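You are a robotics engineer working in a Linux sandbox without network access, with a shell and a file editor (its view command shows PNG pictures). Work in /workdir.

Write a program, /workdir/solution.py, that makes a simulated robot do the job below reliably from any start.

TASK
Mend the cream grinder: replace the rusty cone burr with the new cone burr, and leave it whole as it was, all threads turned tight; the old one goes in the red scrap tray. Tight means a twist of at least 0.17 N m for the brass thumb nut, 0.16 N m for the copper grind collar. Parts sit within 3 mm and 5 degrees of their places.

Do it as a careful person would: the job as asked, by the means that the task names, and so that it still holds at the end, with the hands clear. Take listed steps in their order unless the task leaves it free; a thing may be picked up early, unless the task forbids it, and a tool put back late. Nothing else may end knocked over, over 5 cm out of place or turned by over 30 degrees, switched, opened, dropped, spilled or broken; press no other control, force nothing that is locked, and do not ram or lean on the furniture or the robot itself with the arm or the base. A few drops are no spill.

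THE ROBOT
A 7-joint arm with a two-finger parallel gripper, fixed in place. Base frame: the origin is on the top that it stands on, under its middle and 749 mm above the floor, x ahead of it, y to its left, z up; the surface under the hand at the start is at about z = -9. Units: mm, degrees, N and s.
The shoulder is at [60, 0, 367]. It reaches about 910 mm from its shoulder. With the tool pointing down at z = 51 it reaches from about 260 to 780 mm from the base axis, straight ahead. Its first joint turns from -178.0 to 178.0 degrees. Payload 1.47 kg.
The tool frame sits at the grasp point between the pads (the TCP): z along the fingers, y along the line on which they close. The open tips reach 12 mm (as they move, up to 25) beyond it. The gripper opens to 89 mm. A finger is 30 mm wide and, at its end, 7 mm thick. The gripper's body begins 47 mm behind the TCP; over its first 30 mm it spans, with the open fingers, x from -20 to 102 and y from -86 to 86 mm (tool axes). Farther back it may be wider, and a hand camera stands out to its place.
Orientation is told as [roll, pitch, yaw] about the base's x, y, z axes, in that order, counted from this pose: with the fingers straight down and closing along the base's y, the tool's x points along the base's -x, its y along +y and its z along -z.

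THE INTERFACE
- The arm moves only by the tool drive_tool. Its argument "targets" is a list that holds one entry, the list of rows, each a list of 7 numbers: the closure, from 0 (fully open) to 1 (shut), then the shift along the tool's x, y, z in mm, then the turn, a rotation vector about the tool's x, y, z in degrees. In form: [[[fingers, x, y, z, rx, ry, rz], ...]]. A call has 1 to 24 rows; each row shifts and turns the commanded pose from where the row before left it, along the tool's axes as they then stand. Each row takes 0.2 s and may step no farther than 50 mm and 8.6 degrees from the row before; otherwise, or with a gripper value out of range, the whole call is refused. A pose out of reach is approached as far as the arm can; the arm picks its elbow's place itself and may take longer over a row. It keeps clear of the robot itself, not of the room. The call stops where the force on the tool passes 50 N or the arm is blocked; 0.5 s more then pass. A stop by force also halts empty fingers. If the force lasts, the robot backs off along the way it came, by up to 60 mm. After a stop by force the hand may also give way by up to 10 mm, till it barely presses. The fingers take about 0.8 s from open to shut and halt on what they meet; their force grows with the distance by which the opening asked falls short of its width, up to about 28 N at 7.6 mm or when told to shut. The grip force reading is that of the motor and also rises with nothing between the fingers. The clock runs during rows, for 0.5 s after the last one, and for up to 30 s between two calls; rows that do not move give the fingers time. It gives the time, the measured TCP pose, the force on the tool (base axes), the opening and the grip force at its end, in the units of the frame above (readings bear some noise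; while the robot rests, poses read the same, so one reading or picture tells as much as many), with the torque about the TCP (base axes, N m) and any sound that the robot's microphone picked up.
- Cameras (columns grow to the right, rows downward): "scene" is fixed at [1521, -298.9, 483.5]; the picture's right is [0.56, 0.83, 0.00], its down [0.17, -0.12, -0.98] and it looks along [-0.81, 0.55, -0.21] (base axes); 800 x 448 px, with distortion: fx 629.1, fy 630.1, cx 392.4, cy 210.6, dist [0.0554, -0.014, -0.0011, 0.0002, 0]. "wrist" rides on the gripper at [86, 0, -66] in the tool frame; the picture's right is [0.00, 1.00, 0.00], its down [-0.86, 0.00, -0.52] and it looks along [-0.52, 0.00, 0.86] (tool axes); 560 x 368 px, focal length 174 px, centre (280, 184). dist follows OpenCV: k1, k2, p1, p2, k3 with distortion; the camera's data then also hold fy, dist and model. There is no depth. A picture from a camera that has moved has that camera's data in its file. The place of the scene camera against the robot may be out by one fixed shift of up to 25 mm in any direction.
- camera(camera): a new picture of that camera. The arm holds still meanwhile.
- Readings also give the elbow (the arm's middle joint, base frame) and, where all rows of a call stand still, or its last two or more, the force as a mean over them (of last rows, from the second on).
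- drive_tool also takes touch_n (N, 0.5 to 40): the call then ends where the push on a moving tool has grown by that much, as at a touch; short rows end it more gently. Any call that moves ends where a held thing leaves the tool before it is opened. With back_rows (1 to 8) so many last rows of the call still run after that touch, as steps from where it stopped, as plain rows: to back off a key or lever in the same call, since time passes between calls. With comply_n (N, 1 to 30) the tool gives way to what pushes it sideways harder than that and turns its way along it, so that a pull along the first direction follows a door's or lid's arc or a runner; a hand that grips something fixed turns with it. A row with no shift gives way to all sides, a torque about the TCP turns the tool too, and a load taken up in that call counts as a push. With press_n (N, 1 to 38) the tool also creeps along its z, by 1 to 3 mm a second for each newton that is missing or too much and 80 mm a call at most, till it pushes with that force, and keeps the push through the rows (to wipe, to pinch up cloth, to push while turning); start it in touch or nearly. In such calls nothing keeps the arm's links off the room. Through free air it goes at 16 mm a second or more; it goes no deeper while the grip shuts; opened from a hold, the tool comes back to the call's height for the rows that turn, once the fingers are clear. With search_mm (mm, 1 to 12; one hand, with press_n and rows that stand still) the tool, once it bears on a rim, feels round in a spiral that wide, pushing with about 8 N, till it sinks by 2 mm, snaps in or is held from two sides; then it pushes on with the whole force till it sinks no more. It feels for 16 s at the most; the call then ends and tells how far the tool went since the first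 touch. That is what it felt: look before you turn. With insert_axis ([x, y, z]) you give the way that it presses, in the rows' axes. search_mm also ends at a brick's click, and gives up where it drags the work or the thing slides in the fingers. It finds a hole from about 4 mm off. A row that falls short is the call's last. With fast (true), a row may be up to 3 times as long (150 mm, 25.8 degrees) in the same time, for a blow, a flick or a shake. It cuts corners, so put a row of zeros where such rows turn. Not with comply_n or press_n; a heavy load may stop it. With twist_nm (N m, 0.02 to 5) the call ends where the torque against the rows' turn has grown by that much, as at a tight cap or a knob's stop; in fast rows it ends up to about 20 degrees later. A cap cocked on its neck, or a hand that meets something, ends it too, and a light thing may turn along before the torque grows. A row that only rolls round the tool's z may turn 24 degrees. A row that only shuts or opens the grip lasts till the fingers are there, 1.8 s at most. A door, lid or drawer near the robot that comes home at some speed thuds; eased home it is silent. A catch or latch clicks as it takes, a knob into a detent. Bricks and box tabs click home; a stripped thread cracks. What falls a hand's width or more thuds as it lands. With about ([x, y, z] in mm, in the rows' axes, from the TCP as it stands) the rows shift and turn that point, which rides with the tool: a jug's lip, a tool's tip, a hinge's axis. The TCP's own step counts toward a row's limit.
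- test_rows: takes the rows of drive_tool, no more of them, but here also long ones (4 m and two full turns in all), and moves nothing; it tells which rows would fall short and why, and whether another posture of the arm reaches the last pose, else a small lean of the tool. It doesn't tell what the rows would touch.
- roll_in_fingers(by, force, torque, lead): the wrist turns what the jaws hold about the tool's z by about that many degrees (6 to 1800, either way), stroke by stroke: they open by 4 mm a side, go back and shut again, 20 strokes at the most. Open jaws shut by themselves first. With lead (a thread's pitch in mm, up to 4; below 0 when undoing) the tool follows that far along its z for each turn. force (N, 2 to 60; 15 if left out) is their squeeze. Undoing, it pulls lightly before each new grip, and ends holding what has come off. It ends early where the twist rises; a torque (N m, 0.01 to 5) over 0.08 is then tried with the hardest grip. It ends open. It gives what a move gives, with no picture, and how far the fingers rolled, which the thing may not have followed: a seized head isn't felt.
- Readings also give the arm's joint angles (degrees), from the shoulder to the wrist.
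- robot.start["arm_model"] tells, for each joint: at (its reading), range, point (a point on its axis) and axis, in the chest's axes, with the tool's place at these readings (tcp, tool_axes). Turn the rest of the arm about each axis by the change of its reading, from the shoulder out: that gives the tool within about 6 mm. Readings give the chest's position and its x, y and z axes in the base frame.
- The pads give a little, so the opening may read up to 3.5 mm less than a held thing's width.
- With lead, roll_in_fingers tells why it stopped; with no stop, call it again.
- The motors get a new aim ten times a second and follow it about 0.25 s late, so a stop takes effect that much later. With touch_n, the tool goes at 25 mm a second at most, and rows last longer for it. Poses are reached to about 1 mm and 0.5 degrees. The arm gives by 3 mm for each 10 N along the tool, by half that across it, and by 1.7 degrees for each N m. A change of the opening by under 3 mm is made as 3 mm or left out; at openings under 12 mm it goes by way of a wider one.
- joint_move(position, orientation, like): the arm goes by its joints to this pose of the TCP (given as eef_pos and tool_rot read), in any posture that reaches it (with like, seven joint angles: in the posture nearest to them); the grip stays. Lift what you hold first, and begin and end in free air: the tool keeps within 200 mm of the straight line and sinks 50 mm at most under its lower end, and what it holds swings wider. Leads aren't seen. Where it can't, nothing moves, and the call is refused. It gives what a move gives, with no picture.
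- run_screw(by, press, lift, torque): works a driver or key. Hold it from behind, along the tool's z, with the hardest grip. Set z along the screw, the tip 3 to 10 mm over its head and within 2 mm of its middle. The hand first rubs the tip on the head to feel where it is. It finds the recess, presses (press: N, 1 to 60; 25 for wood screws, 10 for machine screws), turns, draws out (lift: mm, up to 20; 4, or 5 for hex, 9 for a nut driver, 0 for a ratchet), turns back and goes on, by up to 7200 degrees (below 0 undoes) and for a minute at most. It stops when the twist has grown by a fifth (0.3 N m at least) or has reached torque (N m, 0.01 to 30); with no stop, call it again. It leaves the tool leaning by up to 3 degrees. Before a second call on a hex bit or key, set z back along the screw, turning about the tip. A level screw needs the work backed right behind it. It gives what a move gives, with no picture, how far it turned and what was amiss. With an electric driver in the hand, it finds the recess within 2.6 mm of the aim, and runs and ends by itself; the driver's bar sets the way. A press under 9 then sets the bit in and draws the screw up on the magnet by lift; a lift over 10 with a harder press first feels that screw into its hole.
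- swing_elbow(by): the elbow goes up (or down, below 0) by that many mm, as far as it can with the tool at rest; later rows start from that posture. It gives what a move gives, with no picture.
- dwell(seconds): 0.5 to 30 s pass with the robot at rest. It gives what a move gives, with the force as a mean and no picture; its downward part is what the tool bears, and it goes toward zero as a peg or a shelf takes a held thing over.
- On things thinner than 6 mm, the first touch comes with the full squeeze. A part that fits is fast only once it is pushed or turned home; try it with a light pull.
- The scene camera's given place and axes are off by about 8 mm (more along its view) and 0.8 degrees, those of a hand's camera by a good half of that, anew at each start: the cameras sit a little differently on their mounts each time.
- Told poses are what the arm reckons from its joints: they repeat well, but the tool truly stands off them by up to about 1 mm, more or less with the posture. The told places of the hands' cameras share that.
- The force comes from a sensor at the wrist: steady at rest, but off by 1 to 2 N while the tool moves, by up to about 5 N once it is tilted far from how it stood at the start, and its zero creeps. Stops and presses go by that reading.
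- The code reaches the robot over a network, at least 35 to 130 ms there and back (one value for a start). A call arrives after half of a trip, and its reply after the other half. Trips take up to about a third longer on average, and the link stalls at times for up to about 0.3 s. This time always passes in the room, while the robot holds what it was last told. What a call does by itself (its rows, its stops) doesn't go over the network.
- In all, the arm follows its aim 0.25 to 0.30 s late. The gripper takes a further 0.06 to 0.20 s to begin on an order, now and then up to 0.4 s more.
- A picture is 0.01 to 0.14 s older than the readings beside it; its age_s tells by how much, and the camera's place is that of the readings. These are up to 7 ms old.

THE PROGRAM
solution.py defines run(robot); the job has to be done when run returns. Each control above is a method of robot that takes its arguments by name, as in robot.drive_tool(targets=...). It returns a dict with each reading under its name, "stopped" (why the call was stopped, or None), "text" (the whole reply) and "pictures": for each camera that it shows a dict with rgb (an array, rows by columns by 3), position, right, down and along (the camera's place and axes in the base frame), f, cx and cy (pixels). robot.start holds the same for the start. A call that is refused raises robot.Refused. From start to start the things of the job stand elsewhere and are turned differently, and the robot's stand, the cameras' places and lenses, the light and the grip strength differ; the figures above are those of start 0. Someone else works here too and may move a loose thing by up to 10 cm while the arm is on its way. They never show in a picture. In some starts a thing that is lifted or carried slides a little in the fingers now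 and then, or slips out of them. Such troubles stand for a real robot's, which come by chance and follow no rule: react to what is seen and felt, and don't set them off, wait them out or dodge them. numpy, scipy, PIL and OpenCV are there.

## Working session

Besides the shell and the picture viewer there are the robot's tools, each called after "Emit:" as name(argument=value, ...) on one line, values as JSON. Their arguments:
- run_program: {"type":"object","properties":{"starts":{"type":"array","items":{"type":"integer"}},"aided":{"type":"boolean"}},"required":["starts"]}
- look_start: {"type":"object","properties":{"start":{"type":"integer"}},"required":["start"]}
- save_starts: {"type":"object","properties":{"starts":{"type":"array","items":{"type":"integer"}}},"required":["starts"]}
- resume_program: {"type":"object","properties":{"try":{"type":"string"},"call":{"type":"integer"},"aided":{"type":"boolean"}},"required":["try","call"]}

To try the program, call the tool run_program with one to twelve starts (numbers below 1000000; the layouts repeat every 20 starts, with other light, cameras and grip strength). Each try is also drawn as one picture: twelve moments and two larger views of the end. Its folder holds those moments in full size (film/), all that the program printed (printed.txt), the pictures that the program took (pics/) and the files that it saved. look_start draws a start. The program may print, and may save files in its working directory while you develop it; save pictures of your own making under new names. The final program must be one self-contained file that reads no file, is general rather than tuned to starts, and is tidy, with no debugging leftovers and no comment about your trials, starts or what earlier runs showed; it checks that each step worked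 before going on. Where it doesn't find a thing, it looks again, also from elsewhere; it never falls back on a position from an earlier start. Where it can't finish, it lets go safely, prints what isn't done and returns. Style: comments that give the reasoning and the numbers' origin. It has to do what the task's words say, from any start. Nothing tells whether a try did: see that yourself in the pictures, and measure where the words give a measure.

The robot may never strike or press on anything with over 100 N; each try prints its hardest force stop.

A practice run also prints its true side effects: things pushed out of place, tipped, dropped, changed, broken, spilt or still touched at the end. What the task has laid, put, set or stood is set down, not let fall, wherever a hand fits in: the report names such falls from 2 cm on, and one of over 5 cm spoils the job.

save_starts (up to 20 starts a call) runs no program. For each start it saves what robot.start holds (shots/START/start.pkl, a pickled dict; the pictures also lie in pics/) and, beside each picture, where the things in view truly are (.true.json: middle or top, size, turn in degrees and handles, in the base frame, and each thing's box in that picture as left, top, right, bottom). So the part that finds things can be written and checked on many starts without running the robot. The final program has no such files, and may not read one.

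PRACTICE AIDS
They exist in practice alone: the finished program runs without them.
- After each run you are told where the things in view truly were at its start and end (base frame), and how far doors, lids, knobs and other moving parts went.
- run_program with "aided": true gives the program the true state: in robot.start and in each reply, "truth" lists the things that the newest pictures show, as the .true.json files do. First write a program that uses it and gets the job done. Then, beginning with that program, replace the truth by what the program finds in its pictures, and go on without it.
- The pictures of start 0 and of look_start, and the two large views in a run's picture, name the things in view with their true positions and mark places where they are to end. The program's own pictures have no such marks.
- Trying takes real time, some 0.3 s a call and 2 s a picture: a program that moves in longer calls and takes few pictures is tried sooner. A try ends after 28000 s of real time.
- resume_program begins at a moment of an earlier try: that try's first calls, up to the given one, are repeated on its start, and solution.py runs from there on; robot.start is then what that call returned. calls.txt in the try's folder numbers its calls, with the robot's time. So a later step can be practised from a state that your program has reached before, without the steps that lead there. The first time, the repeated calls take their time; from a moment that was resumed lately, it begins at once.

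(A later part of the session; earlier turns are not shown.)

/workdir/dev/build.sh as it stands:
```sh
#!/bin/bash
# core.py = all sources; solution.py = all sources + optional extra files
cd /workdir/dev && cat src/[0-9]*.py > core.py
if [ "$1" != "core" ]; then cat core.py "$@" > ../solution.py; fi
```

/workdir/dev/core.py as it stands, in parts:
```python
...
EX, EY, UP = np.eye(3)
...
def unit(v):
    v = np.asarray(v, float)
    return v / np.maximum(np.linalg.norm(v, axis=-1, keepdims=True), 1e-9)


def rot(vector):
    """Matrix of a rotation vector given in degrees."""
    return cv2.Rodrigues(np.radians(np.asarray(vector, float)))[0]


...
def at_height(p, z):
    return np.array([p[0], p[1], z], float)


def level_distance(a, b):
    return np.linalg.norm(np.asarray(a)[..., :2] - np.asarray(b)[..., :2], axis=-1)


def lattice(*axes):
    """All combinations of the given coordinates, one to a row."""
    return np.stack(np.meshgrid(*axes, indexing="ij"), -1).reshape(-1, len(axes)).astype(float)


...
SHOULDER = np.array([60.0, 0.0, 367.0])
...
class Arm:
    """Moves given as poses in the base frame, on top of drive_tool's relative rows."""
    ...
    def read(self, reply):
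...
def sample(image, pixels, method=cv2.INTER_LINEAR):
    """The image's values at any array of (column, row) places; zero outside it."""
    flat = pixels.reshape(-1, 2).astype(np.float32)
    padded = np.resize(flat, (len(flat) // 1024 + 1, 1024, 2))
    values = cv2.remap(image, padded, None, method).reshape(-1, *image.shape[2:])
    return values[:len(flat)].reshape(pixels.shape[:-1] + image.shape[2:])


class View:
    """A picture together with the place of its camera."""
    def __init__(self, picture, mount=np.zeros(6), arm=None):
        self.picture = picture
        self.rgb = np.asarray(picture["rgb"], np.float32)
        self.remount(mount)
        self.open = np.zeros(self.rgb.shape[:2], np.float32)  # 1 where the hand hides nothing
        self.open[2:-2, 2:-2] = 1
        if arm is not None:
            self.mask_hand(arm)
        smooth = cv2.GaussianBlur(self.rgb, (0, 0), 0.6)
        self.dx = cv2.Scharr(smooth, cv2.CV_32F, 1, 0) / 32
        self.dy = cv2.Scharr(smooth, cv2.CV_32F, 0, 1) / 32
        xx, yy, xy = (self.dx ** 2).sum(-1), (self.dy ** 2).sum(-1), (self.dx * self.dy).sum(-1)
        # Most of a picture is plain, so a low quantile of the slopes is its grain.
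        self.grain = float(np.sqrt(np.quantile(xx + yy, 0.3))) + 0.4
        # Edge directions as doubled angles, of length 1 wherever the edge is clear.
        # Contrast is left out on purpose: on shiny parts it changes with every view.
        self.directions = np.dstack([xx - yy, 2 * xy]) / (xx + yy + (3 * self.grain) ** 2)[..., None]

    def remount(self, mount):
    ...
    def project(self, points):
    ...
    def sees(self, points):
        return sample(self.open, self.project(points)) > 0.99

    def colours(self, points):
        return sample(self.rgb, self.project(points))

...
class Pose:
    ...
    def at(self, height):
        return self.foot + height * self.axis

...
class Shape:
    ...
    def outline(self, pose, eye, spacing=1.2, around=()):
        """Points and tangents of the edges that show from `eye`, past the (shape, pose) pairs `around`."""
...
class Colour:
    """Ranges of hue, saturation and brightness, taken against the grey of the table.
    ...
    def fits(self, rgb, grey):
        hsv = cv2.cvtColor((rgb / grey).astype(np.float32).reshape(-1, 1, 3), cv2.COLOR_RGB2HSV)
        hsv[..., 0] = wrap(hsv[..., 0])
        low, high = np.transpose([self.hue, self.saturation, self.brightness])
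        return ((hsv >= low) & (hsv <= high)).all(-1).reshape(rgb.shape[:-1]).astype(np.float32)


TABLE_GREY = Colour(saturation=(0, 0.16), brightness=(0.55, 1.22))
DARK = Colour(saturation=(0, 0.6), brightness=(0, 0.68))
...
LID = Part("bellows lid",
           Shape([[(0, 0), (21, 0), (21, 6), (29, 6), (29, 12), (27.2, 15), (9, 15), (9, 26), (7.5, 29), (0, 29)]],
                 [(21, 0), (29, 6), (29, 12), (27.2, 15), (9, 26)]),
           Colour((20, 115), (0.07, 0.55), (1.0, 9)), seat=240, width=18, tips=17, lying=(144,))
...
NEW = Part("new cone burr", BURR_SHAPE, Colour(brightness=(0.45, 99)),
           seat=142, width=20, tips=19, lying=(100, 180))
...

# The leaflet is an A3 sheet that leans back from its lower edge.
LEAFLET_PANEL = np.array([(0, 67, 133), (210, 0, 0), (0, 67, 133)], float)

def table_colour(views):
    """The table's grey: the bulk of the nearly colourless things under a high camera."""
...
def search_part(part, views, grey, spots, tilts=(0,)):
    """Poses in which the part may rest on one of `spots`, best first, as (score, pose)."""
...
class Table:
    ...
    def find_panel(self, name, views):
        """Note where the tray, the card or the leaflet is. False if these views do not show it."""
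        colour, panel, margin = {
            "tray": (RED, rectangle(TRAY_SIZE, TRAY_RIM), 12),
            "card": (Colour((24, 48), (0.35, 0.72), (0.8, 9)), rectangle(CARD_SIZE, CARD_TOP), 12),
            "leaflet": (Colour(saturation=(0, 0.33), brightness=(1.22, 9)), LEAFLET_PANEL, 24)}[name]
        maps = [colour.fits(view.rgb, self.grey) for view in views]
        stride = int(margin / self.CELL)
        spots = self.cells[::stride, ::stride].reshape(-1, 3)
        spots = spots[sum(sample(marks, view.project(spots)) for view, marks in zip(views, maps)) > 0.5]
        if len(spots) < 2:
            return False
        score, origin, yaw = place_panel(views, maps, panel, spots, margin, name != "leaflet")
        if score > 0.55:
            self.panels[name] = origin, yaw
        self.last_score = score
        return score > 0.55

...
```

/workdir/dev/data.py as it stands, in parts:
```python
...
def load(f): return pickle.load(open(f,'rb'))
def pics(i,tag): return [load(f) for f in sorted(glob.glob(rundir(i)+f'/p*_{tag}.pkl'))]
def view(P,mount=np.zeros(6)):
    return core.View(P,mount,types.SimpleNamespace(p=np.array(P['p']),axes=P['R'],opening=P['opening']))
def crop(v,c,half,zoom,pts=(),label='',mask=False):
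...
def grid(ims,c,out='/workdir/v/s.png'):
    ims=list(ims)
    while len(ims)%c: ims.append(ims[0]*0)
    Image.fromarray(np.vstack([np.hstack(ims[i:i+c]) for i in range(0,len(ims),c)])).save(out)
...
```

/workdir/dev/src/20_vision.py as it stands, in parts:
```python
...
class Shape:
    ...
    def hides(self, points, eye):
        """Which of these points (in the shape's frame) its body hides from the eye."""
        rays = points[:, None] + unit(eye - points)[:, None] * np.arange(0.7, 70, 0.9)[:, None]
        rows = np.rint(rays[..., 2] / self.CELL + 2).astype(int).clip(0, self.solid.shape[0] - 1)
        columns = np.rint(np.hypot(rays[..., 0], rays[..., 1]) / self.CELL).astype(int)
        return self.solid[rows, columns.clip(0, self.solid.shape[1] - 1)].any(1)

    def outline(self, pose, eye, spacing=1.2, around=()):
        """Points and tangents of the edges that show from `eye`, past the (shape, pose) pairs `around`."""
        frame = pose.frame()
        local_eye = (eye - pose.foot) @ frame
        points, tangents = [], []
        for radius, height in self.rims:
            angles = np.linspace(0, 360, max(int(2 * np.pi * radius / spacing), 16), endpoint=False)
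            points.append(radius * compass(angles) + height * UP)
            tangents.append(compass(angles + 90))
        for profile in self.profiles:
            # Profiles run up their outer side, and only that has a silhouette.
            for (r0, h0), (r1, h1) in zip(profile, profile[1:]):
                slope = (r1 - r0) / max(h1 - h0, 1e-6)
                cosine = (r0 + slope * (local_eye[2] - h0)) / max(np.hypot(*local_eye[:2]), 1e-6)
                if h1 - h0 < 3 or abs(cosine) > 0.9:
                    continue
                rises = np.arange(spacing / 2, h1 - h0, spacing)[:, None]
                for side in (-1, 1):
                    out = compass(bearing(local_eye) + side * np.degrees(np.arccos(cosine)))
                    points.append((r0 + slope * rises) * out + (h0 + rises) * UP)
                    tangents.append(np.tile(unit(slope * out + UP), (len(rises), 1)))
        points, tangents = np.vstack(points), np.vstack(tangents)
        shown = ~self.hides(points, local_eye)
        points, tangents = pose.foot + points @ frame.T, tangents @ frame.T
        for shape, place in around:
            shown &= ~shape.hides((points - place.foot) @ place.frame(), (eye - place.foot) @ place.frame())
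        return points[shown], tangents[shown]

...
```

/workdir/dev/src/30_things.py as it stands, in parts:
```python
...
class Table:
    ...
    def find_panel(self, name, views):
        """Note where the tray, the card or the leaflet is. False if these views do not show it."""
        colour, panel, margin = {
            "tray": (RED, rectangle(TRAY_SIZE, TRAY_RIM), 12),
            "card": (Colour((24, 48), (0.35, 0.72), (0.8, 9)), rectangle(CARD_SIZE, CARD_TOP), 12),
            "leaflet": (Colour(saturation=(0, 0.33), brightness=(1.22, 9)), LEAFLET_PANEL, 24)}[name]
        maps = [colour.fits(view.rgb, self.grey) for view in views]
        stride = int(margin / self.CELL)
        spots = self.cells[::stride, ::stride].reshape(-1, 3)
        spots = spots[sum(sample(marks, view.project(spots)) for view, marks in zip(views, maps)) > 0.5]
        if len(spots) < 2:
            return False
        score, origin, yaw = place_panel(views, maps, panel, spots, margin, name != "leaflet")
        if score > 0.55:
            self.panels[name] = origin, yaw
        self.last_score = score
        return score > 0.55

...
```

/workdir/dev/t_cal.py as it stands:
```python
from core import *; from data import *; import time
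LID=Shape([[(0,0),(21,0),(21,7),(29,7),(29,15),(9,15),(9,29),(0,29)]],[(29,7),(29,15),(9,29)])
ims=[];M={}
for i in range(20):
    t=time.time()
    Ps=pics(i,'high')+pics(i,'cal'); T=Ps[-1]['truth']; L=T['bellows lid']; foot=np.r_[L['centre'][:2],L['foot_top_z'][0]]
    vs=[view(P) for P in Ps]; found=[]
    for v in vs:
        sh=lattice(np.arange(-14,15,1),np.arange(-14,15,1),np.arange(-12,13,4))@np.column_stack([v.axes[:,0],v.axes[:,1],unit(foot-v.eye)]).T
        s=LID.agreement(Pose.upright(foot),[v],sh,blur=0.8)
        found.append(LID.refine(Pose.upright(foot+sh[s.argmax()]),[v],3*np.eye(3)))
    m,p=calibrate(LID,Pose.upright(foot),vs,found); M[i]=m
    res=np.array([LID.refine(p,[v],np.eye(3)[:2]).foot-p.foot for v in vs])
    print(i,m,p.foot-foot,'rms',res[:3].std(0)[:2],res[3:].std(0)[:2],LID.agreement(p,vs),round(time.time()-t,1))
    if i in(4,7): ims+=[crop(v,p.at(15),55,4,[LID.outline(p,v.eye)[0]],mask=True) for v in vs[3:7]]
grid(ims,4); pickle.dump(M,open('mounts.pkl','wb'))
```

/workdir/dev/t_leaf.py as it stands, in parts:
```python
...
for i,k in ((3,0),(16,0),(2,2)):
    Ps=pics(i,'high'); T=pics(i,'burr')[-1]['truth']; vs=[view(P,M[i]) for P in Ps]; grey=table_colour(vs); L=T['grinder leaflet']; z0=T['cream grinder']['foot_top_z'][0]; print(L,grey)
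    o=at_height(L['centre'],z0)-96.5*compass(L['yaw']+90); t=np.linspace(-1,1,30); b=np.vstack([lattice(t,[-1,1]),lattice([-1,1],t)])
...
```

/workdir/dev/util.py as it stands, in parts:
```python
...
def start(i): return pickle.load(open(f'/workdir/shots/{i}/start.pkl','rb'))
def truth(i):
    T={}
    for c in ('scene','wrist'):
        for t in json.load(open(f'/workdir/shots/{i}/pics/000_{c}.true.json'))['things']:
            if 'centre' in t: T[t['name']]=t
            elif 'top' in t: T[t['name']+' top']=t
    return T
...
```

View /workdir/v/s.png

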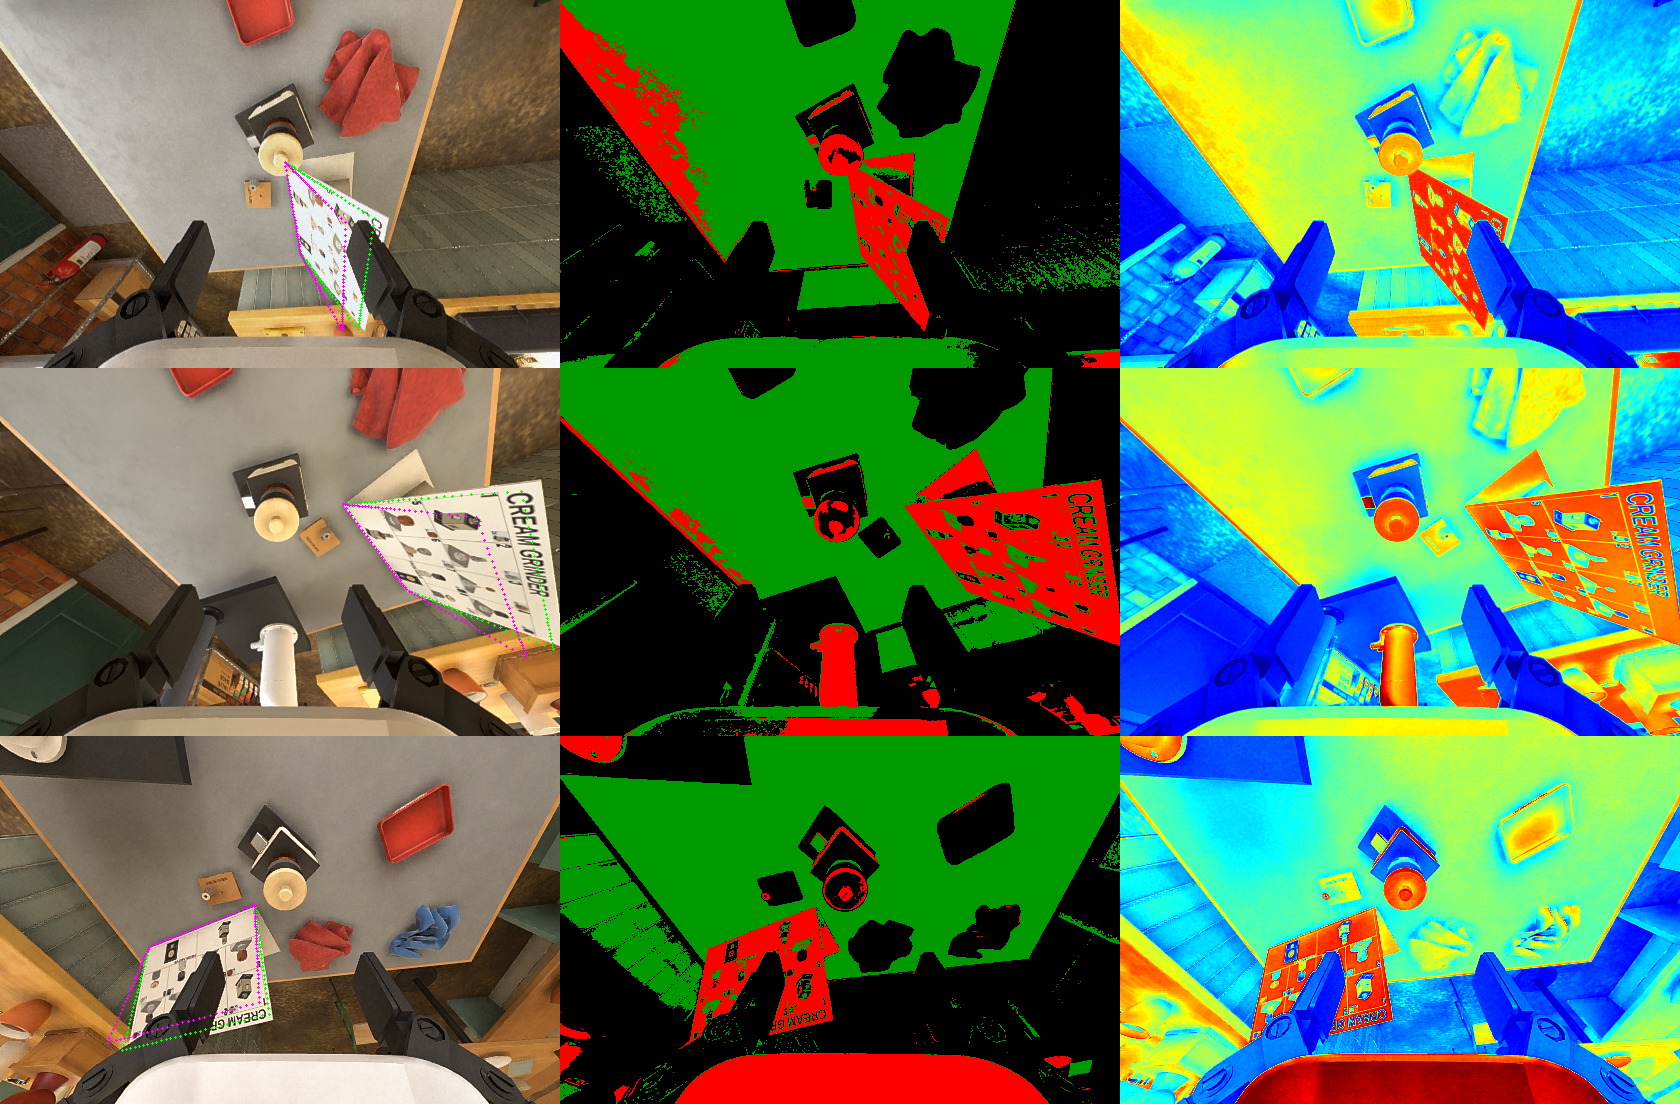

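```bash
cd /workdir/dev && python3 - <<'EOF'
f='src/30_things.py'; s=open(f).read()
s=s.replace('''# The leaflet is an A3 sheet that leans back from its lower edge.
LEAFLET_PANEL = np.array([(0, 67, 133), (210, 0, 0), (0, 67, 133)], float)''','''# The leaflet is a sheet, 420 mm wide and 265 mm high, that leans back from its lower edge.
LEAFLET_PANEL = np.array([(0, 93, 132), (210, 0, 0), (0, 93, 132)], float)''')
s=s.replace("TABLE_GREY = Colour(saturation=(0, 0.16), brightness=(0.55, 1.22))","TABLE_GREY = Colour(saturation=(0, 0.16), brightness=(0.55, 1.4))  # from shadow to sheen")
s=s.replace("brightness=(1.22, 9)), LEAFLET_PANEL","brightness=(1.25, 9)), LEAFLET_PANEL")
s=s.replace('''        maps = [colour.fits(view.rgb, self.grey) for view in views]
''','''        maps = [ndimage.grey_closing(colour.fits(view.rgb, self.grey), 7) for view in views]  # fills in print
''')
open(f,'w').write(s)
EOF
./build.sh core; python3 t_tab.py | sed 's/.*| card/card/' | paste - - ; cat > t_find.py <<'EOF'
from core import *; from data import *; import util,time
for i in list(range(24))+list(range(25,40)):
    t=time.time(); s=util.start(i); T=util.truth(i); g=np.array(T['bellows lid']['centre']); a=types.SimpleNamespace(); Arm.read(a,s); v=View(s['pictures']['wrist'],arm=a)
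    grey=table_colour([v]); sp=lattice(np.arange(-200,800,4),np.arange(-800,800,4),[235]); sp=sp[abs(level_distance(sp,SHOULDER)-480)<220]
    sp=sp[v.sees(sp+15*UP)&(LID.colour.fits(v.colours(sp+15*UP),grey)>0)]
    r=search_part(LID,[v],grey,sp) if len(sp) else []
    good=[x[0] for x in r if level_distance(x[1].foot,g)<40]; bad=[x[0] for x in r if level_distance(x[1].foot,g)>=40]
    print(i,bool(v.sees(g)),f'{max(good+[0]):.2f} {max(bad+[0]):.2f} {time.time()-t:.1f}s',end=' | ' if i%5!=4 else '\n')
print()
M=load('mounts.pkl')
for i in range(20):
    Ps=pics(i,'high'); T=(pics(i,'cal')+pics(i,'burr'))[-1]['truth']; z0=T['cream grinder']['foot_top_z'][0]; B=T['new cone burr']; c=at_height(T['spare part card']['centre'],z0)
    grey=table_colour([view(P,M[i]) for P in Ps])
    for tag,Q in (('cal',pics(i,'cal')),('mid',pics(i,'burr')[:1]),('close',pics(i,'burr')[1:4:2])):
        if not Q: continue
        t=time.time(); vs=[view(P,M[i]) for P in Q]; k=np.arange(-130,131,3); sp=c+lattice(k,k,[0]); l=abs((sp-c)@rot(UP*T['spare part card']['yaw'])); sp[:,2]+=12*((l[:,0]<52)&(l[:,1]<42))
        r=search_part(NEW,vs,grey,sp,(0,30,100)); b=np.array(B['centre'])
        good=[x for x in r if np.linalg.norm(x[1].at(15)-b)<12]; bad=[x[0] for x in r if np.linalg.norm(x[1].at(15)-b)>=12]
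        print(i,tag,B['tilt'],[(round(float(x[0]),2),round(x[1].tilt)) for x in good[:3]],(good[0][1].at(15)-b).round(1) if good else '',f'bad {max(bad+[0]):.2f} {time.time()-t:.1f}s')
EOF
python3 t_find.py
```

```text
card 0.98 [2. 1.] 0.5 | leaflet 0.50	card 0.97 [1. 1.] 0.3 | leaflet 0.40
card 0.96 [-2.  2.] 1.5 | leaflet 0.42	card 0.88 [ 2. -2.] 1.0 | leaflet 0.33
card 0.95 [ 1. -2.] -0.3 | leaflet 0.47	card 0.90 [ 0. -0.] 0.2 | leaflet 0.35
card 0.78 [-2. -0.] 0.0 | leaflet 0.41	card 0.90 [0. 4.] 2.8 | leaflet 0.37
card 0.95 [-3. -2.] -0.3 | leaflet 0.39	card 0.86 [ 1. -2.] 0.2 | leaflet 0.50
card 1.00 [-3. -1.] -0.5 | leaflet 0.39	card 0.99 [-5.  1.] 0.2 | leaflet 0.43
card 0.98 [1. 0.] -0.5 | leaflet 0.53	card 0.83 [ 0. -3.] 1.2 | leaflet 0.41
card 0.95 [-2. -2.] -1.0 | leaflet 0.43	card 0.87 [-2. -2.] -0.5 | leaflet 0.63
card 0.94 [ 1. -1.] 0.3 | leaflet 0.45	card 0.91 [0. 0.] 1.0 | leaflet 0.46
card 0.95 [ 2. -1.] 0.3 | leaflet 0.55	card 0.97 [-2. -1.] 0.8 | leaflet 0.60
Still running in the background as job /tmp/bash_jobs.1000/ebd8070a82eb (pid 2984).
```

```bash
kill -- -$(cat /tmp/bash_jobs.1000/ebd8070a82eb/pid); cd /workdir/dev && cat > t_leaf2.py <<'EOF'
from core import *; from data import *
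M=load('mounts.pkl'); A=[]
for i in (1,2,3,5,7,13,16):
    Ps=pics(i,'high')+pics(i,'cal'); T=pics(i,'burr')[-1]['truth']; vs=[view(P,M[i]) for P in Ps]; grey=table_colour(vs[:3]); L=T['grinder leaflet']; z0=T['cream grinder']['foot_top_z'][0]
    maps=[ndimage.grey_closing(Colour(saturation=(0, 0.33), brightness=(1.25, 9)).fits(v.rgb,grey),7) for v in vs]
    c=at_height(L['centre'],z0); R=rot(UP*L['yaw']); u=np.linspace(-190,190,30)
    def edge(vz,d):
        tot=0;n=0
        for v,m in zip(vs,maps):
            X=c+(np.c_[np.zeros(len(vz)),vz][:,None]+u[:,None]*EX)@R.T; e=R@np.array([0,.5,.85])*d; k=v.sees(X+e)&v.sees(X-e)
            tot=tot+((sample(m,v.project(X-e))-sample(m,v.project(X+e)))*k).sum(1); n=n+k.sum(1)
        s=tot/np.maximum(n,30); return vz[s.argmax()],s.max()
    print(i,edge(lattice(np.arange(0,140,2),np.arange(220,330,2)),3),edge(lattice(np.arange(-130,-60,2),np.arange(-4,20,2)),-4))
EOF
timeout 200 python3 t_leaf2.py
```

```text
1 (array([ 56., 264.]), np.float64(0.9726027397260274)) (array([-98.,  12.]), np.float64(0.9856023015202703))
2 (array([ 80., 254.]), np.float64(0.7508138020833334)) (array([-96.,   8.]), np.float64(0.967783938172043))
3 (array([ 56., 266.]), np.float64(1.0)) (array([-96.,  10.]), np.float64(0.7064258954678363))
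5 (array([ 70., 262.]), np.float64(0.4739908854166667)) (array([-90.,   2.]), np.float64(0.4904716189971751))
7 (array([ 56., 266.]), np.float64(0.9255401234567902)) (array([-96.,  10.]), np.float64(0.9941026475694444))
13 (array([ 50., 268.]), np.float64(0.9959677419354839)) (array([-96.,   6.]), np.float64(0.9072265625))
16 (array([ 52., 264.]), np.float64(0.990625)) (array([-98.,   6.]), np.float64(0.9564949873554913))bash: kill: (-2984) - No such process
```

```bash
tail -n +11 /tmp/bash_jobs.1000/ebd8070a82eb/stdout; cat /tmp/bash_jobs.1000/ebd8070a82eb/stderr | tail -5
```

```text
0 True 0.68 0.45 0.5s | 1 True 0.73 0.38 0.5s | 2 True 0.87 0.46 0.5s | 3 True 0.76 0.37 0.4s | 4 True 0.58 0.39 0.5s
5 True 0.72 0.46 0.5s | 6 True 0.81 0.28 0.5s | 7 True 0.65 0.54 0.5s | 8 True 0.63 0.37 0.5s | 9 False 0.51 0.32 0.5s
10 True 0.70 0.48 0.5s | 11 True 0.64 0.39 0.4s | 12 True 0.79 0.42 0.5s | 13 True 0.74 0.52 0.6s | 14 True 0.83 0.26 0.5s
15 True 0.72 0.34 0.5s | 16 False 0.00 0.39 0.5s | 17 True 0.62 0.33 0.5s | 18 True 0.86 0.35 0.5s | 19 True 0.73 0.34 0.4s
20 True 0.69 0.40 0.5s | 21 True 0.60 0.33 0.4s | 22 True 0.84 0.36 0.4s | 23 True 0.56 0.39 0.4s | 25 True 0.76 0.31 0.5s | 26 True 0.74 0.28 0.5s | 27 True 0.62 0.22 0.5s | 28 False 0.53 0.42 0.5s | 29 False 0.00 0.41 0.5s
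30 True 0.70 0.39 0.5s | 31 False 0.00 0.47 0.4s | 32 True 0.79 0.42 0.5s | 33 True 0.87 0.46 0.6s | 34 True 0.78 0.26 0.4s
35 True 0.62 0.31 0.6s | 36 True 0.72 0.37 0.5s | 37 True 0.70 0.24 0.5s | 38 True 0.65 0.35 0.5s | 39 True 0.69 0.45 0.5s

0 cal 100 [(0.51, 105), (0.26, 110), (0.24, 106)] [-0.8 -1.1  0.3] bad 0.38 26.2s
1 cal 100 []  bad 0.35 25.1s
1 mid 100 [(0.68, 100), (0.46, 102), (0.35, 98)] [-0.3 -0.2  2. ] bad 0.65 4.3s
1 close 100 [(0.55, 100)] [ 0.3 -0.3  0.2] bad 0.44 8.4s
2 cal 0 [(0.63, 2), (0.57, 20), (0.53, 28)] [0.3 1.5 2.4] bad 0.34 21.2s
2 mid 0 [(0.64, 27), (0.62, 28), (0.62, 1)] [-5.8  0.7  5.5] bad 0.72 3.6s
2 close 0 [(0.52, 28), (0.5, 1), (0.45, 28)] [-0.8 -4.6  4.7] bad 0.42 7.5s
3 cal 0 [(0.46, 27), (0.46, 26), (0.45, 3)] [-0.3 -5.3  4.4] bad 0.41 25.8s
3 mid 0 []  bad 0.71 4.0s
3 close 0 [(0.51, 1), (0.46, 28), (0.4, 23)] [0.3 0.7 1.2] bad 0.54 8.3s
4 cal 0 [(0.53, 2), (0.5, 37), (0.49, 16)] [-0.  -1.6  1.9] bad 0.30 21.8s
5 cal 0 [(0.65, 6), (0.65, 7), (0.61, 42)] [ 0.8 -0.1  4.9] bad 0.42 22.0s
5 mid 0 [(0.71, 2), (0.71, 28), (0.62, 16)] [-0.4 -0.8  0.9] bad 0.58 3.9s
5 close 0 [(0.63, 1), (0.43, 21), (0.42, 27)] [-0.3 -0.5  0.6] bad 0.36 7.9s
6 cal 0 [(0.56, 5), (0.53, 10), (0.49, 17)] [ 0.4 -1.   1.4] bad 0.31 23.2s
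7 cal 0 []  bad 0.36 21.8s
7 mid 0 [(0.7, 5), (0.56, 27), (0.54, 24)] [0.8 0.6 0.2] bad 0.55 3.9s
7 close 0 [(0.52, 1), (0.3, 31)] [1.3 0.1 0.4] bad 0.45 7.7s
8 cal 31 [(0.4, 31)] [-4.4 -2.3  1.7] bad 0.41 22.7s
9 cal 0 [(0.63, 4), (0.55, 15), (0.53, 18)] [-0.6 -1.4  2.3] bad 0.20 22.2s
10 cal 100 []  bad 0.41 22.5s
11 cal 100 []  bad 0.38 22.6s
12 cal 100 []  bad 0.39 21.9s
13 cal 0 [(0.56, 23), (0.55, 4), (0.52, 33)] [ 2.4 -2.7  4. ] bad 0.37 20.7s
13 mid 0 [(0.61, 1), (0.59, 25), (0.58, 29)] [-1.  -0.1  0.6] bad 0.52 3.9s
13 close 0 [(0.49, 0), (0.38, 28), (0.28, 24)] [-0.8  0.   0.1] bad 0.35 7.5s
14 cal 100 []  bad 0.41 21.6s
15 cal 0 [(0.57, 2), (0.5, 39), (0.47, 26)] [ 2.5 -1.4 -4. ] bad 0.41 22.1s
16 cal 0 [(0.64, 21), (0.63, 3), (0.63, 22)] [-7.4 -1.2  4.2] bad 0.00 22.8s
16 mid 0 [(0.73, 1), (0.68, 26), (0.66, 29)] [-0.6  0.1  1. ] bad 0.59 3.7s
16 close 0 [(0.56, 1), (0.45, 33), (0.4, 28)] [-1.  -0.5  0.3] bad 0.41 7.2s
17 cal 0 [(0.52, 3), (0.52, 3), (0.48, 22)] [ 0.3 -0.3  1.3] bad 0.31 25.4s
18 cal 0 [(0.57, 3), (0.52, 20), (0.46, 25)] [-1.8 -0.9  3.2] bad 0.36 26.8s
19 cal 100 [(0.38, 101), (0.32, 87)] [-2.2 -1.5  1. ] bad 0.37 26.4s
```

```bash
cd /workdir/dev && python3 - <<'EOF'
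f='src/30_things.py'; s=open(f).read()
s=s.replace("np.array([(0, 93, 132), (210, 0, 0), (0, 93, 132)], float)","np.array([(0, 76, 136), (210, 0, 0), (0, 76, 129)], float)")
open(f,'w').write(s)
f='src/20_vision.py'; s=open(f).read()
s=s.replace('''        self.directions = np.dstack([xx - yy, 2 * xy]) / (xx + yy + (3 * self.grain) ** 2)[..., None]
''','''        # Only the crest of a slope counts, which leaves out soft shadows.
        slope = np.sqrt(xx + yy)
        crest = np.clip((slope / (cv2.GaussianBlur(slope, (0, 0), 2) + 0.01) - 0.95) / 0.35, 0, 1)
        self.directions = np.dstack([xx - yy, 2 * xy]) * (crest / (xx + yy + (3 * self.grain) ** 2))[..., None]
''')
open(f,'w').write(s)
EOF
./build.sh core; python3 t_tab.py | sed 's/.*| leaf/leaf/' | paste - - - -; cat > t_find2.py <<'EOF'
from core import *; from data import *; import util,time
M=load('mounts.pkl'); ims=[]
for i in (1,2,3,5,7,13,16):
    Ps=pics(i,'high'); T=(pics(i,'cal')+pics(i,'burr'))[-1]['truth']; z0=T['cream grinder']['foot_top_z'][0]; B=T['new cone burr']; c=at_height(T['spare part card']['centre'],z0)
    grey=table_colour([view(P,M[i]) for P in Ps])
    for tag,Q in (('mid',pics(i,'burr')[:1]),('close',pics(i,'burr')[1:4:2])):
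        t=time.time(); vs=[view(P,M[i]) for P in Q]; k=np.arange(-130,131,3); sp=c+lattice(k,k,[0]); l=abs((sp-c)@rot(UP*T['spare part card']['yaw'])); sp[:,2]+=12*((l[:,0]<52)&(l[:,1]<42))
        busy=np.min([sample(cv2.GaussianBlur(np.linalg.norm(v.directions,axis=-1),(0,0),6),v.project(sp+15*UP)) for v in vs],0); b=np.array(B['centre'])
        bb=busy[level_distance(sp,b)<4].min(); n=len(sp); sp=sp[busy>0.17]
        r=search_part(NEW,vs,grey,sp,(0,30,100))
        good=[x for x in r if np.linalg.norm(x[1].at(15)-b)<12]; bad=[x for x in r if np.linalg.norm(x[1].at(15)-b)>=12]
        print(i,tag,B['tilt'],f'busy {bb:.2f} {np.median(busy):.2f} {len(sp)/n:.2f}',[(round(float(x[0]),2),round(x[1].tilt)) for x in good[:3]],(good[0][1].at(15)-b).round(1) if good else '',f'bad {bad[0][0] if bad else 0:.2f} {time.time()-t:.1f}s',flush=True)
        for L in (good,bad): ims.append(crop(vs[0],L[0][1].at(15),28,4,[NEW.shape.outline(L[0][1],vs[0].eye)[0]],f'{i} {tag} {L[0][0]:.2f}') if L else np.zeros((224,224,3),np.uint8))
grid(ims,8)
EOF
timeout 300 python3 t_find2.py
```

```text
leaflet 0.90	leaflet 0.89 [ 1. 98.] 0.2	leaflet 0.78 [-0. 96.] -0.2	leaflet 0.46
leaflet 0.91	leaflet 0.50	leaflet 0.69	leaflet 0.85 [-2. 96.] -0.2
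leaflet 0.76	leaflet 0.82	leaflet 0.81	leaflet 0.91
leaflet 0.87	leaflet 0.75 [ 0. 96.] -0.2	leaflet 0.73	leaflet 0.88
leaflet 0.84 [ 0. 98.] -0.2	leaflet 0.87	leaflet 0.72	leaflet 0.86
1 mid 100 busy 0.40 0.13 0.35 [(0.6, 100), (0.58, 100), (0.4, 102)] [-0.1 -0.1  2.3] bad 0.62 3.5s
1 close 100 busy 0.35 0.03 0.08 [(0.45, 100), (0.23, 99), (0.22, 92)] [ 0.3 -0.3  0.2] bad 0.27 3.7s
2 mid 0 busy 0.33 0.07 0.23 [(0.55, 27), (0.53, 28), (0.52, 29)] [-5.8  0.7  5.5] bad 0.63 2.0s
2 close 0 busy 0.23 0.05 0.12 [(0.41, 1), (0.41, 28), (0.39, 28)] [0.9 1.  1. ] bad 0.29 3.6s
3 mid 0 busy 0.28 0.05 0.15 [(0.35, 2)] [0.1 0.3 0.3] bad 0.70 2.0s
3 close 0 busy 0.24 0.05 0.06 [(0.45, 1), (0.4, 28), (0.32, 23)] [0.3 0.7 1.2] bad 0.26 2.9s
5 mid 0 busy 0.34 0.10 0.30 [(0.69, 28), (0.63, 2), (0.6, 30)] [-5.6 -2.3  5.1] bad 0.58 2.3s
5 close 0 busy 0.25 0.05 0.09 [(0.51, 1), (0.35, 21), (0.34, 24)] [-0.3 -0.5  0.6] bad 0.26 2.6s
7 mid 0 busy 0.38 0.10 0.28 [(0.55, 5), (0.4, 26), (0.38, 27)] [0.8 0.6 0.2] bad 0.55 2.1s
7 close 0 busy 0.26 0.05 0.12 [(0.41, 1), (0.29, 30), (0.28, 22)] [1.3 0.1 0.4] bad 0.19 3.5s
13 mid 0 busy 0.33 0.05 0.15 [(0.53, 29), (0.53, 1), (0.5, 25)] [-2.4 -6.3  5.9] bad 0.41 1.7s
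13 close 0 busy 0.23 0.04 0.10 [(0.41, 0), (0.27, 98), (0.27, 28)] [-0.8  0.   0.1] bad 0.30 2.6s
16 mid 0 busy 0.33 0.05 0.18 [(0.59, 1), (0.59, 26), (0.58, 29)] [-0.6  0.1  1. ] bad 0.55 2.2s
16 close 0 busy 0.25 0.04 0.10 [(0.43, 1), (0.32, 25), (0.3, 35)] [-1.  -0.5  0.3] bad 0.28 3.6s
```

View /workdir/v/s.png

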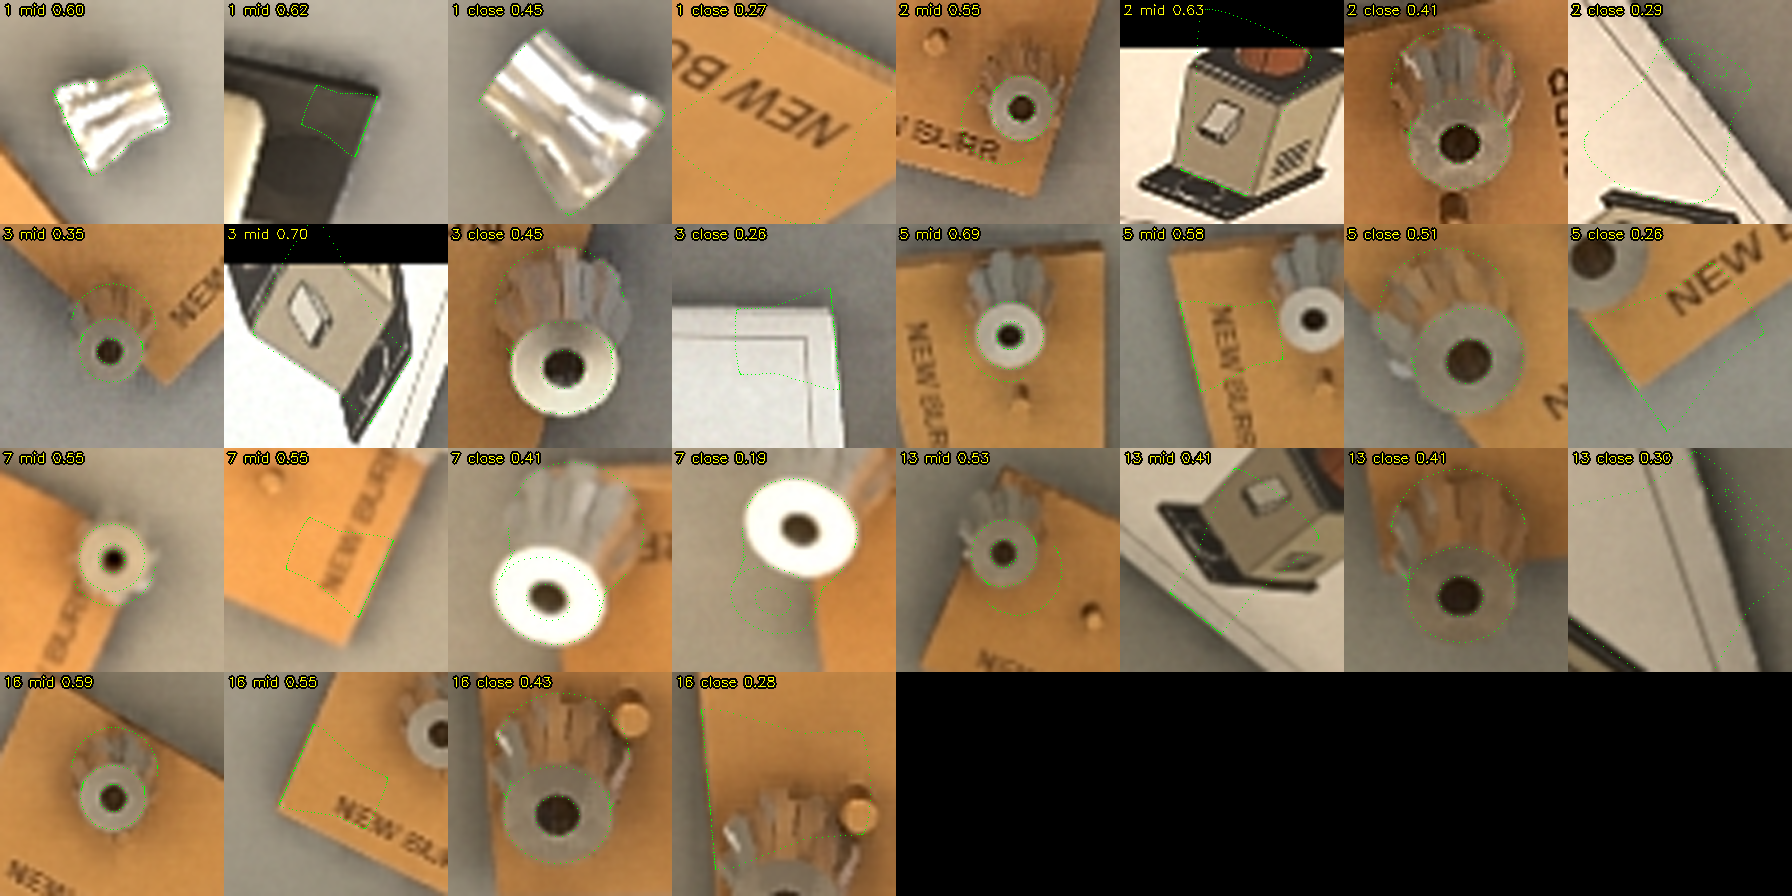

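```bash
cd /workdir/dev && python3 - <<'EOF'
f='src/20_vision.py'; s=open(f).read()
s=s.replace('''        shown = ~self.hides(points, local_eye)
''','''        # Points crowd where an edge runs toward the eye, so they are thinned out there.
        lengths = np.linalg.norm(np.cross(tangents, unit(points - local_eye)), axis=1)
        kept = np.diff(np.floor(np.cumsum(lengths)), prepend=-1) > 0
        points, tangents = points[kept], tangents[kept]
        shown = ~self.hides(points, local_eye)
''')
open(f,'w').write(s)
f='t_cal.py'; s=open(f).read()
s=s.replace(s.split('\n')[1],'LID=LID.shape'); open(f,'w').write(s)
f='t_tab.py'; s=open(f).read()
s=s.replace("Ps=pics(i,'high');","Ps=pics(i,'high')+pics(i,'cal')[:4];"); open(f,'w').write(s)
f='t_find2.py'; s=open(f).read()
s=s.replace("pics(i,'burr')[1:4:2]","[pics(i,'burr')[k] for k in (0,1,4)]"); open(f,'w').write(s)
EOF
sed -i 's/score > 0.55/score > 0.4/' src/30_things.py; ./build.sh core; (python3 t_cal.py | cut -d']' -f2- | paste - - ;  python3 t_tab.py ) > /tmp/a.txt & timeout 300 python3 t_find2.py; wait; cat /tmp/a.txt
```

```text
1 mid 100 busy 0.40 0.13 0.35 [(0.68, 100), (0.36, 102), (0.34, 102)] [-0.2 -0.2  1.8] bad 0.62 3.2s
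1 close 100 busy 0.30 0.00 0.04 [(0.52, 102), (0.28, 88), (0.23, 101)] [-0.4 -0.9  1.7] bad 0.00 4.2s
2 mid 0 busy 0.33 0.07 0.23 [(0.54, 1), (0.53, 27), (0.52, 27)] [0.4 0.8 0.6] bad 0.56 2.1s
2 close 0 busy 0.23 0.05 0.11 [(0.46, 1), (0.39, 19), (0.38, 21)] [0.7 0.6 1.3] bad 0.00 4.9s
3 mid 0 busy 0.28 0.05 0.15 [(0.32, 1), (0.24, 31)] [-0.1  0.6  0.2] bad 0.66 2.4s
3 close 0 busy 0.23 0.05 0.09 [(0.43, 0), (0.32, 22), (0.26, 29)] [-0.2  0.8  1.1] bad 0.28 5.0s
5 mid 0 busy 0.34 0.10 0.30 [(0.68, 29), (0.67, 2), (0.65, 29)] [-5.6 -2.3  5.1] bad 0.48 4.2s
5 close 0 busy 0.24 0.04 0.08 [(0.52, 0), (0.37, 28), (0.36, 32)] [-0.2 -0.5  0.7] bad 0.00 4.1s
7 mid 0 busy 0.38 0.10 0.28 [(0.55, 5), (0.4, 26), (0.4, 27)] [0.7 0.6 0.3] bad 0.57 2.3s
7 close 0 busy 0.28 0.04 0.08 [(0.43, 1), (0.3, 24), (0.29, 22)] [0.9 0.  0.4] bad 0.00 4.2s
13 mid 0 busy 0.33 0.05 0.15 [(0.52, 1), (0.51, 29), (0.48, 26)] [-1.  -0.1  0.5] bad 0.42 1.7s
13 close 0 busy 0.25 0.04 0.08 [(0.45, 0), (0.35, 28), (0.35, 19)] [-0.8 -0.3  0.8] bad 0.00 3.2s
16 mid 0 busy 0.33 0.05 0.18 [(0.6, 1), (0.56, 26), (0.55, 28)] [-0.6 -0.1  0.8] bad 0.51 2.7s
16 close 0 busy 0.25 0.03 0.09 [(0.49, 0), (0.35, 25), (0.33, 25)] [-0.9 -0.4  0.2] bad 0.28 6.3s
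 [-0.63 -0.93  1.34] rms [0.19 0.16] [0.12 0.09] [0.69] 3.4	 [-0.14 -0.12  2.07] rms [0.1  0.12] [0.12 0.12] [0.7] 3.1
 [-0.4   0.73  1.93] rms [0.25 0.08] [0.11 0.07] [0.69] 3.2	 [0.14 0.43 1.54] rms [0.03 0.21] [0.07 0.08] [0.67] 2.5
 [ 0.3  -1.13  1.51] rms [0.05 0.16] [0.06 0.04] [0.68] 2.9	 [ 0.19 -0.49  1.15] rms [0.26 0.12] [0.09 0.15] [0.69] 2.9
 [-0.96  0.27  1.2 ] rms [0.13 0.17] [0.14 0.05] [0.67] 2.3	 [ 1.26 -0.24  1.58] rms [0.23 0.21] [0.17 0.1 ] [0.68] 1.7
 [-0.82  0.1   2.31] rms [0.24 0.13] [0.09 0.11] [0.71] 1.6	 [-0.49 -0.25  2.39] rms [0.13 0.2 ] [0.14 0.05] [0.7] 1.4
 [-0.12 -0.83  3.36] rms [0.13 0.1 ] [0.15 0.13] [0.69] 1.6	 [-1.77 -0.5   2.27] rms [0.1  0.21] [0.15 0.19] [0.69] 2.6
 [0.36 0.21 2.48] rms [0.11 0.08] [0.16 0.09] [0.72] 3.1	 [ 0.21 -0.31  1.52] rms [0.27 0.04] [0.15 0.09] [0.7] 2.5
 [0.02 0.22 1.6 ] rms [0.19 0.1 ] [0.14 0.19] [0.69] 1.8	 [-0.7  -0.7   1.71] rms [0.29 0.7 ] [0.13 0.15] [0.66] 3.1
 [-0.91 -0.41  1.43] rms [0.06 0.15] [0.09 0.07] [0.7] 3.0	 [ 0.18 -0.72  1.58] rms [0.15 0.16] [0.13 0.09] [0.69] 1.7
 [-0.74 -0.42  2.01] rms [0.1  0.16] [0.12 0.05] [0.69] 1.5	 [-0.66 -0.6   2.35] rms [0.04 0.07] [0.19 0.12] [0.7] 1.4
0 1.1s yaw -0.5 | tray 0.87 [-5.  4.] -0.7 | card 0.99 [0. 2.] -0.3 | leaflet 0.92
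1 1.2s yaw 0.2 | tray 0.89 [-3.  1.] 0.5 | card 0.98 [-1. -1.] 0.3 | leaflet 0.86 [ 1. 98.] 0.2
2 1.2s yaw 0.3 | tray 0.78 [ 2. -0.] 0.8 | card 0.91 [-2.  0.] 0.7 | leaflet 0.79 [ 2. 97.] -0.2
3 1.3s yaw -0.3 | tray 0.88 [-5. -0.] -0.5 | card 0.88 [ 0. -2.] 1.8 | leaflet 0.65 [-1. 97.] -0.8
4 1.1s yaw 1.3 | tray 0.92 [ 6. -1.] 0.8 | card 0.97 [ 2. -4.] -0.3 | leaflet 0.89
5 1.0s yaw 1.3 | tray 0.86 [-5.  1.] -0.7 | card 0.90 [ 0. -0.] 0.2 | leaflet 0.52 [ 2. 91.] 3.2
6 1.1s yaw -0.2 | tray 0.96 [ 4. -1.] -0.3 | card 0.78 [0. 0.] 0.8 | leaflet 0.66
7 1.1s yaw 0.3 | tray 0.87 [-8.  1.] 0.7 | card 0.90 [1. 2.] 2.8 | leaflet 0.84 [-2. 96.] -0.2
8 1.1s yaw -1.7 | tray 0.84 [2. 2.] 0.0 | card 0.97 [-2. -2.] -1.2 | leaflet 0.84
9 1.2s yaw -0.8 | tray 0.92 [-3. -1.] -0.5 | card 0.87 [ 0. -3.] 0.2 | leaflet 0.83
10 1.0s yaw 0.5 | tray 0.94 [3. 1.] -0.3 | card 1.00 [-2. -3.] -0.5 | leaflet 0.80
11 1.1s yaw -2.0 | tray 0.89 [ 2. -1.] 0.8 | card 0.99 [-4. -0.] -0.7 | leaflet 0.83
12 1.1s yaw 0.0 | tray 0.89 [-4.  1.] 1.0 | card 0.97 [1. 0.] 0.3 | leaflet 0.83
13 1.0s yaw -1.2 | tray 0.83 [5. 0.] 0.0 | card 0.82 [-0. -1.] 0.3 | leaflet 0.72 [ 0. 96.] -0.2
14 1.0s yaw -0.3 | tray 0.97 [ 4. -1.] -1.0 | card 0.96 [-3. -1.] -0.2 | leaflet 0.75
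15 1.0s yaw 0.5 | tray 0.68 [13. -0.] -0.5 | card 0.83 [-0. -2.] -0.5 | leaflet 0.77
16 1.1s yaw -0.5 | tray 0.86 [7. 1.] -0.2 | card 0.95 [-1. -2.] 0.3 | leaflet 0.82 [  1. 100.] -0.2
17 1.0s yaw 1.2 | tray 0.93 [6. 1.] 0.2 | card 0.90 [0. 2.] 1.0 | leaflet 0.80
18 1.0s yaw 0.7 | tray 0.91 [ 3. -4.] -0.7 | card 0.92 [-0. -3.] -1.3 | leaflet 0.77
19 1.1s yaw 0.3 | tray 0.87 [0. 0.] -0.3 | card 0.94 [-3. -2.] 0.8 | leaflet 0.82
```

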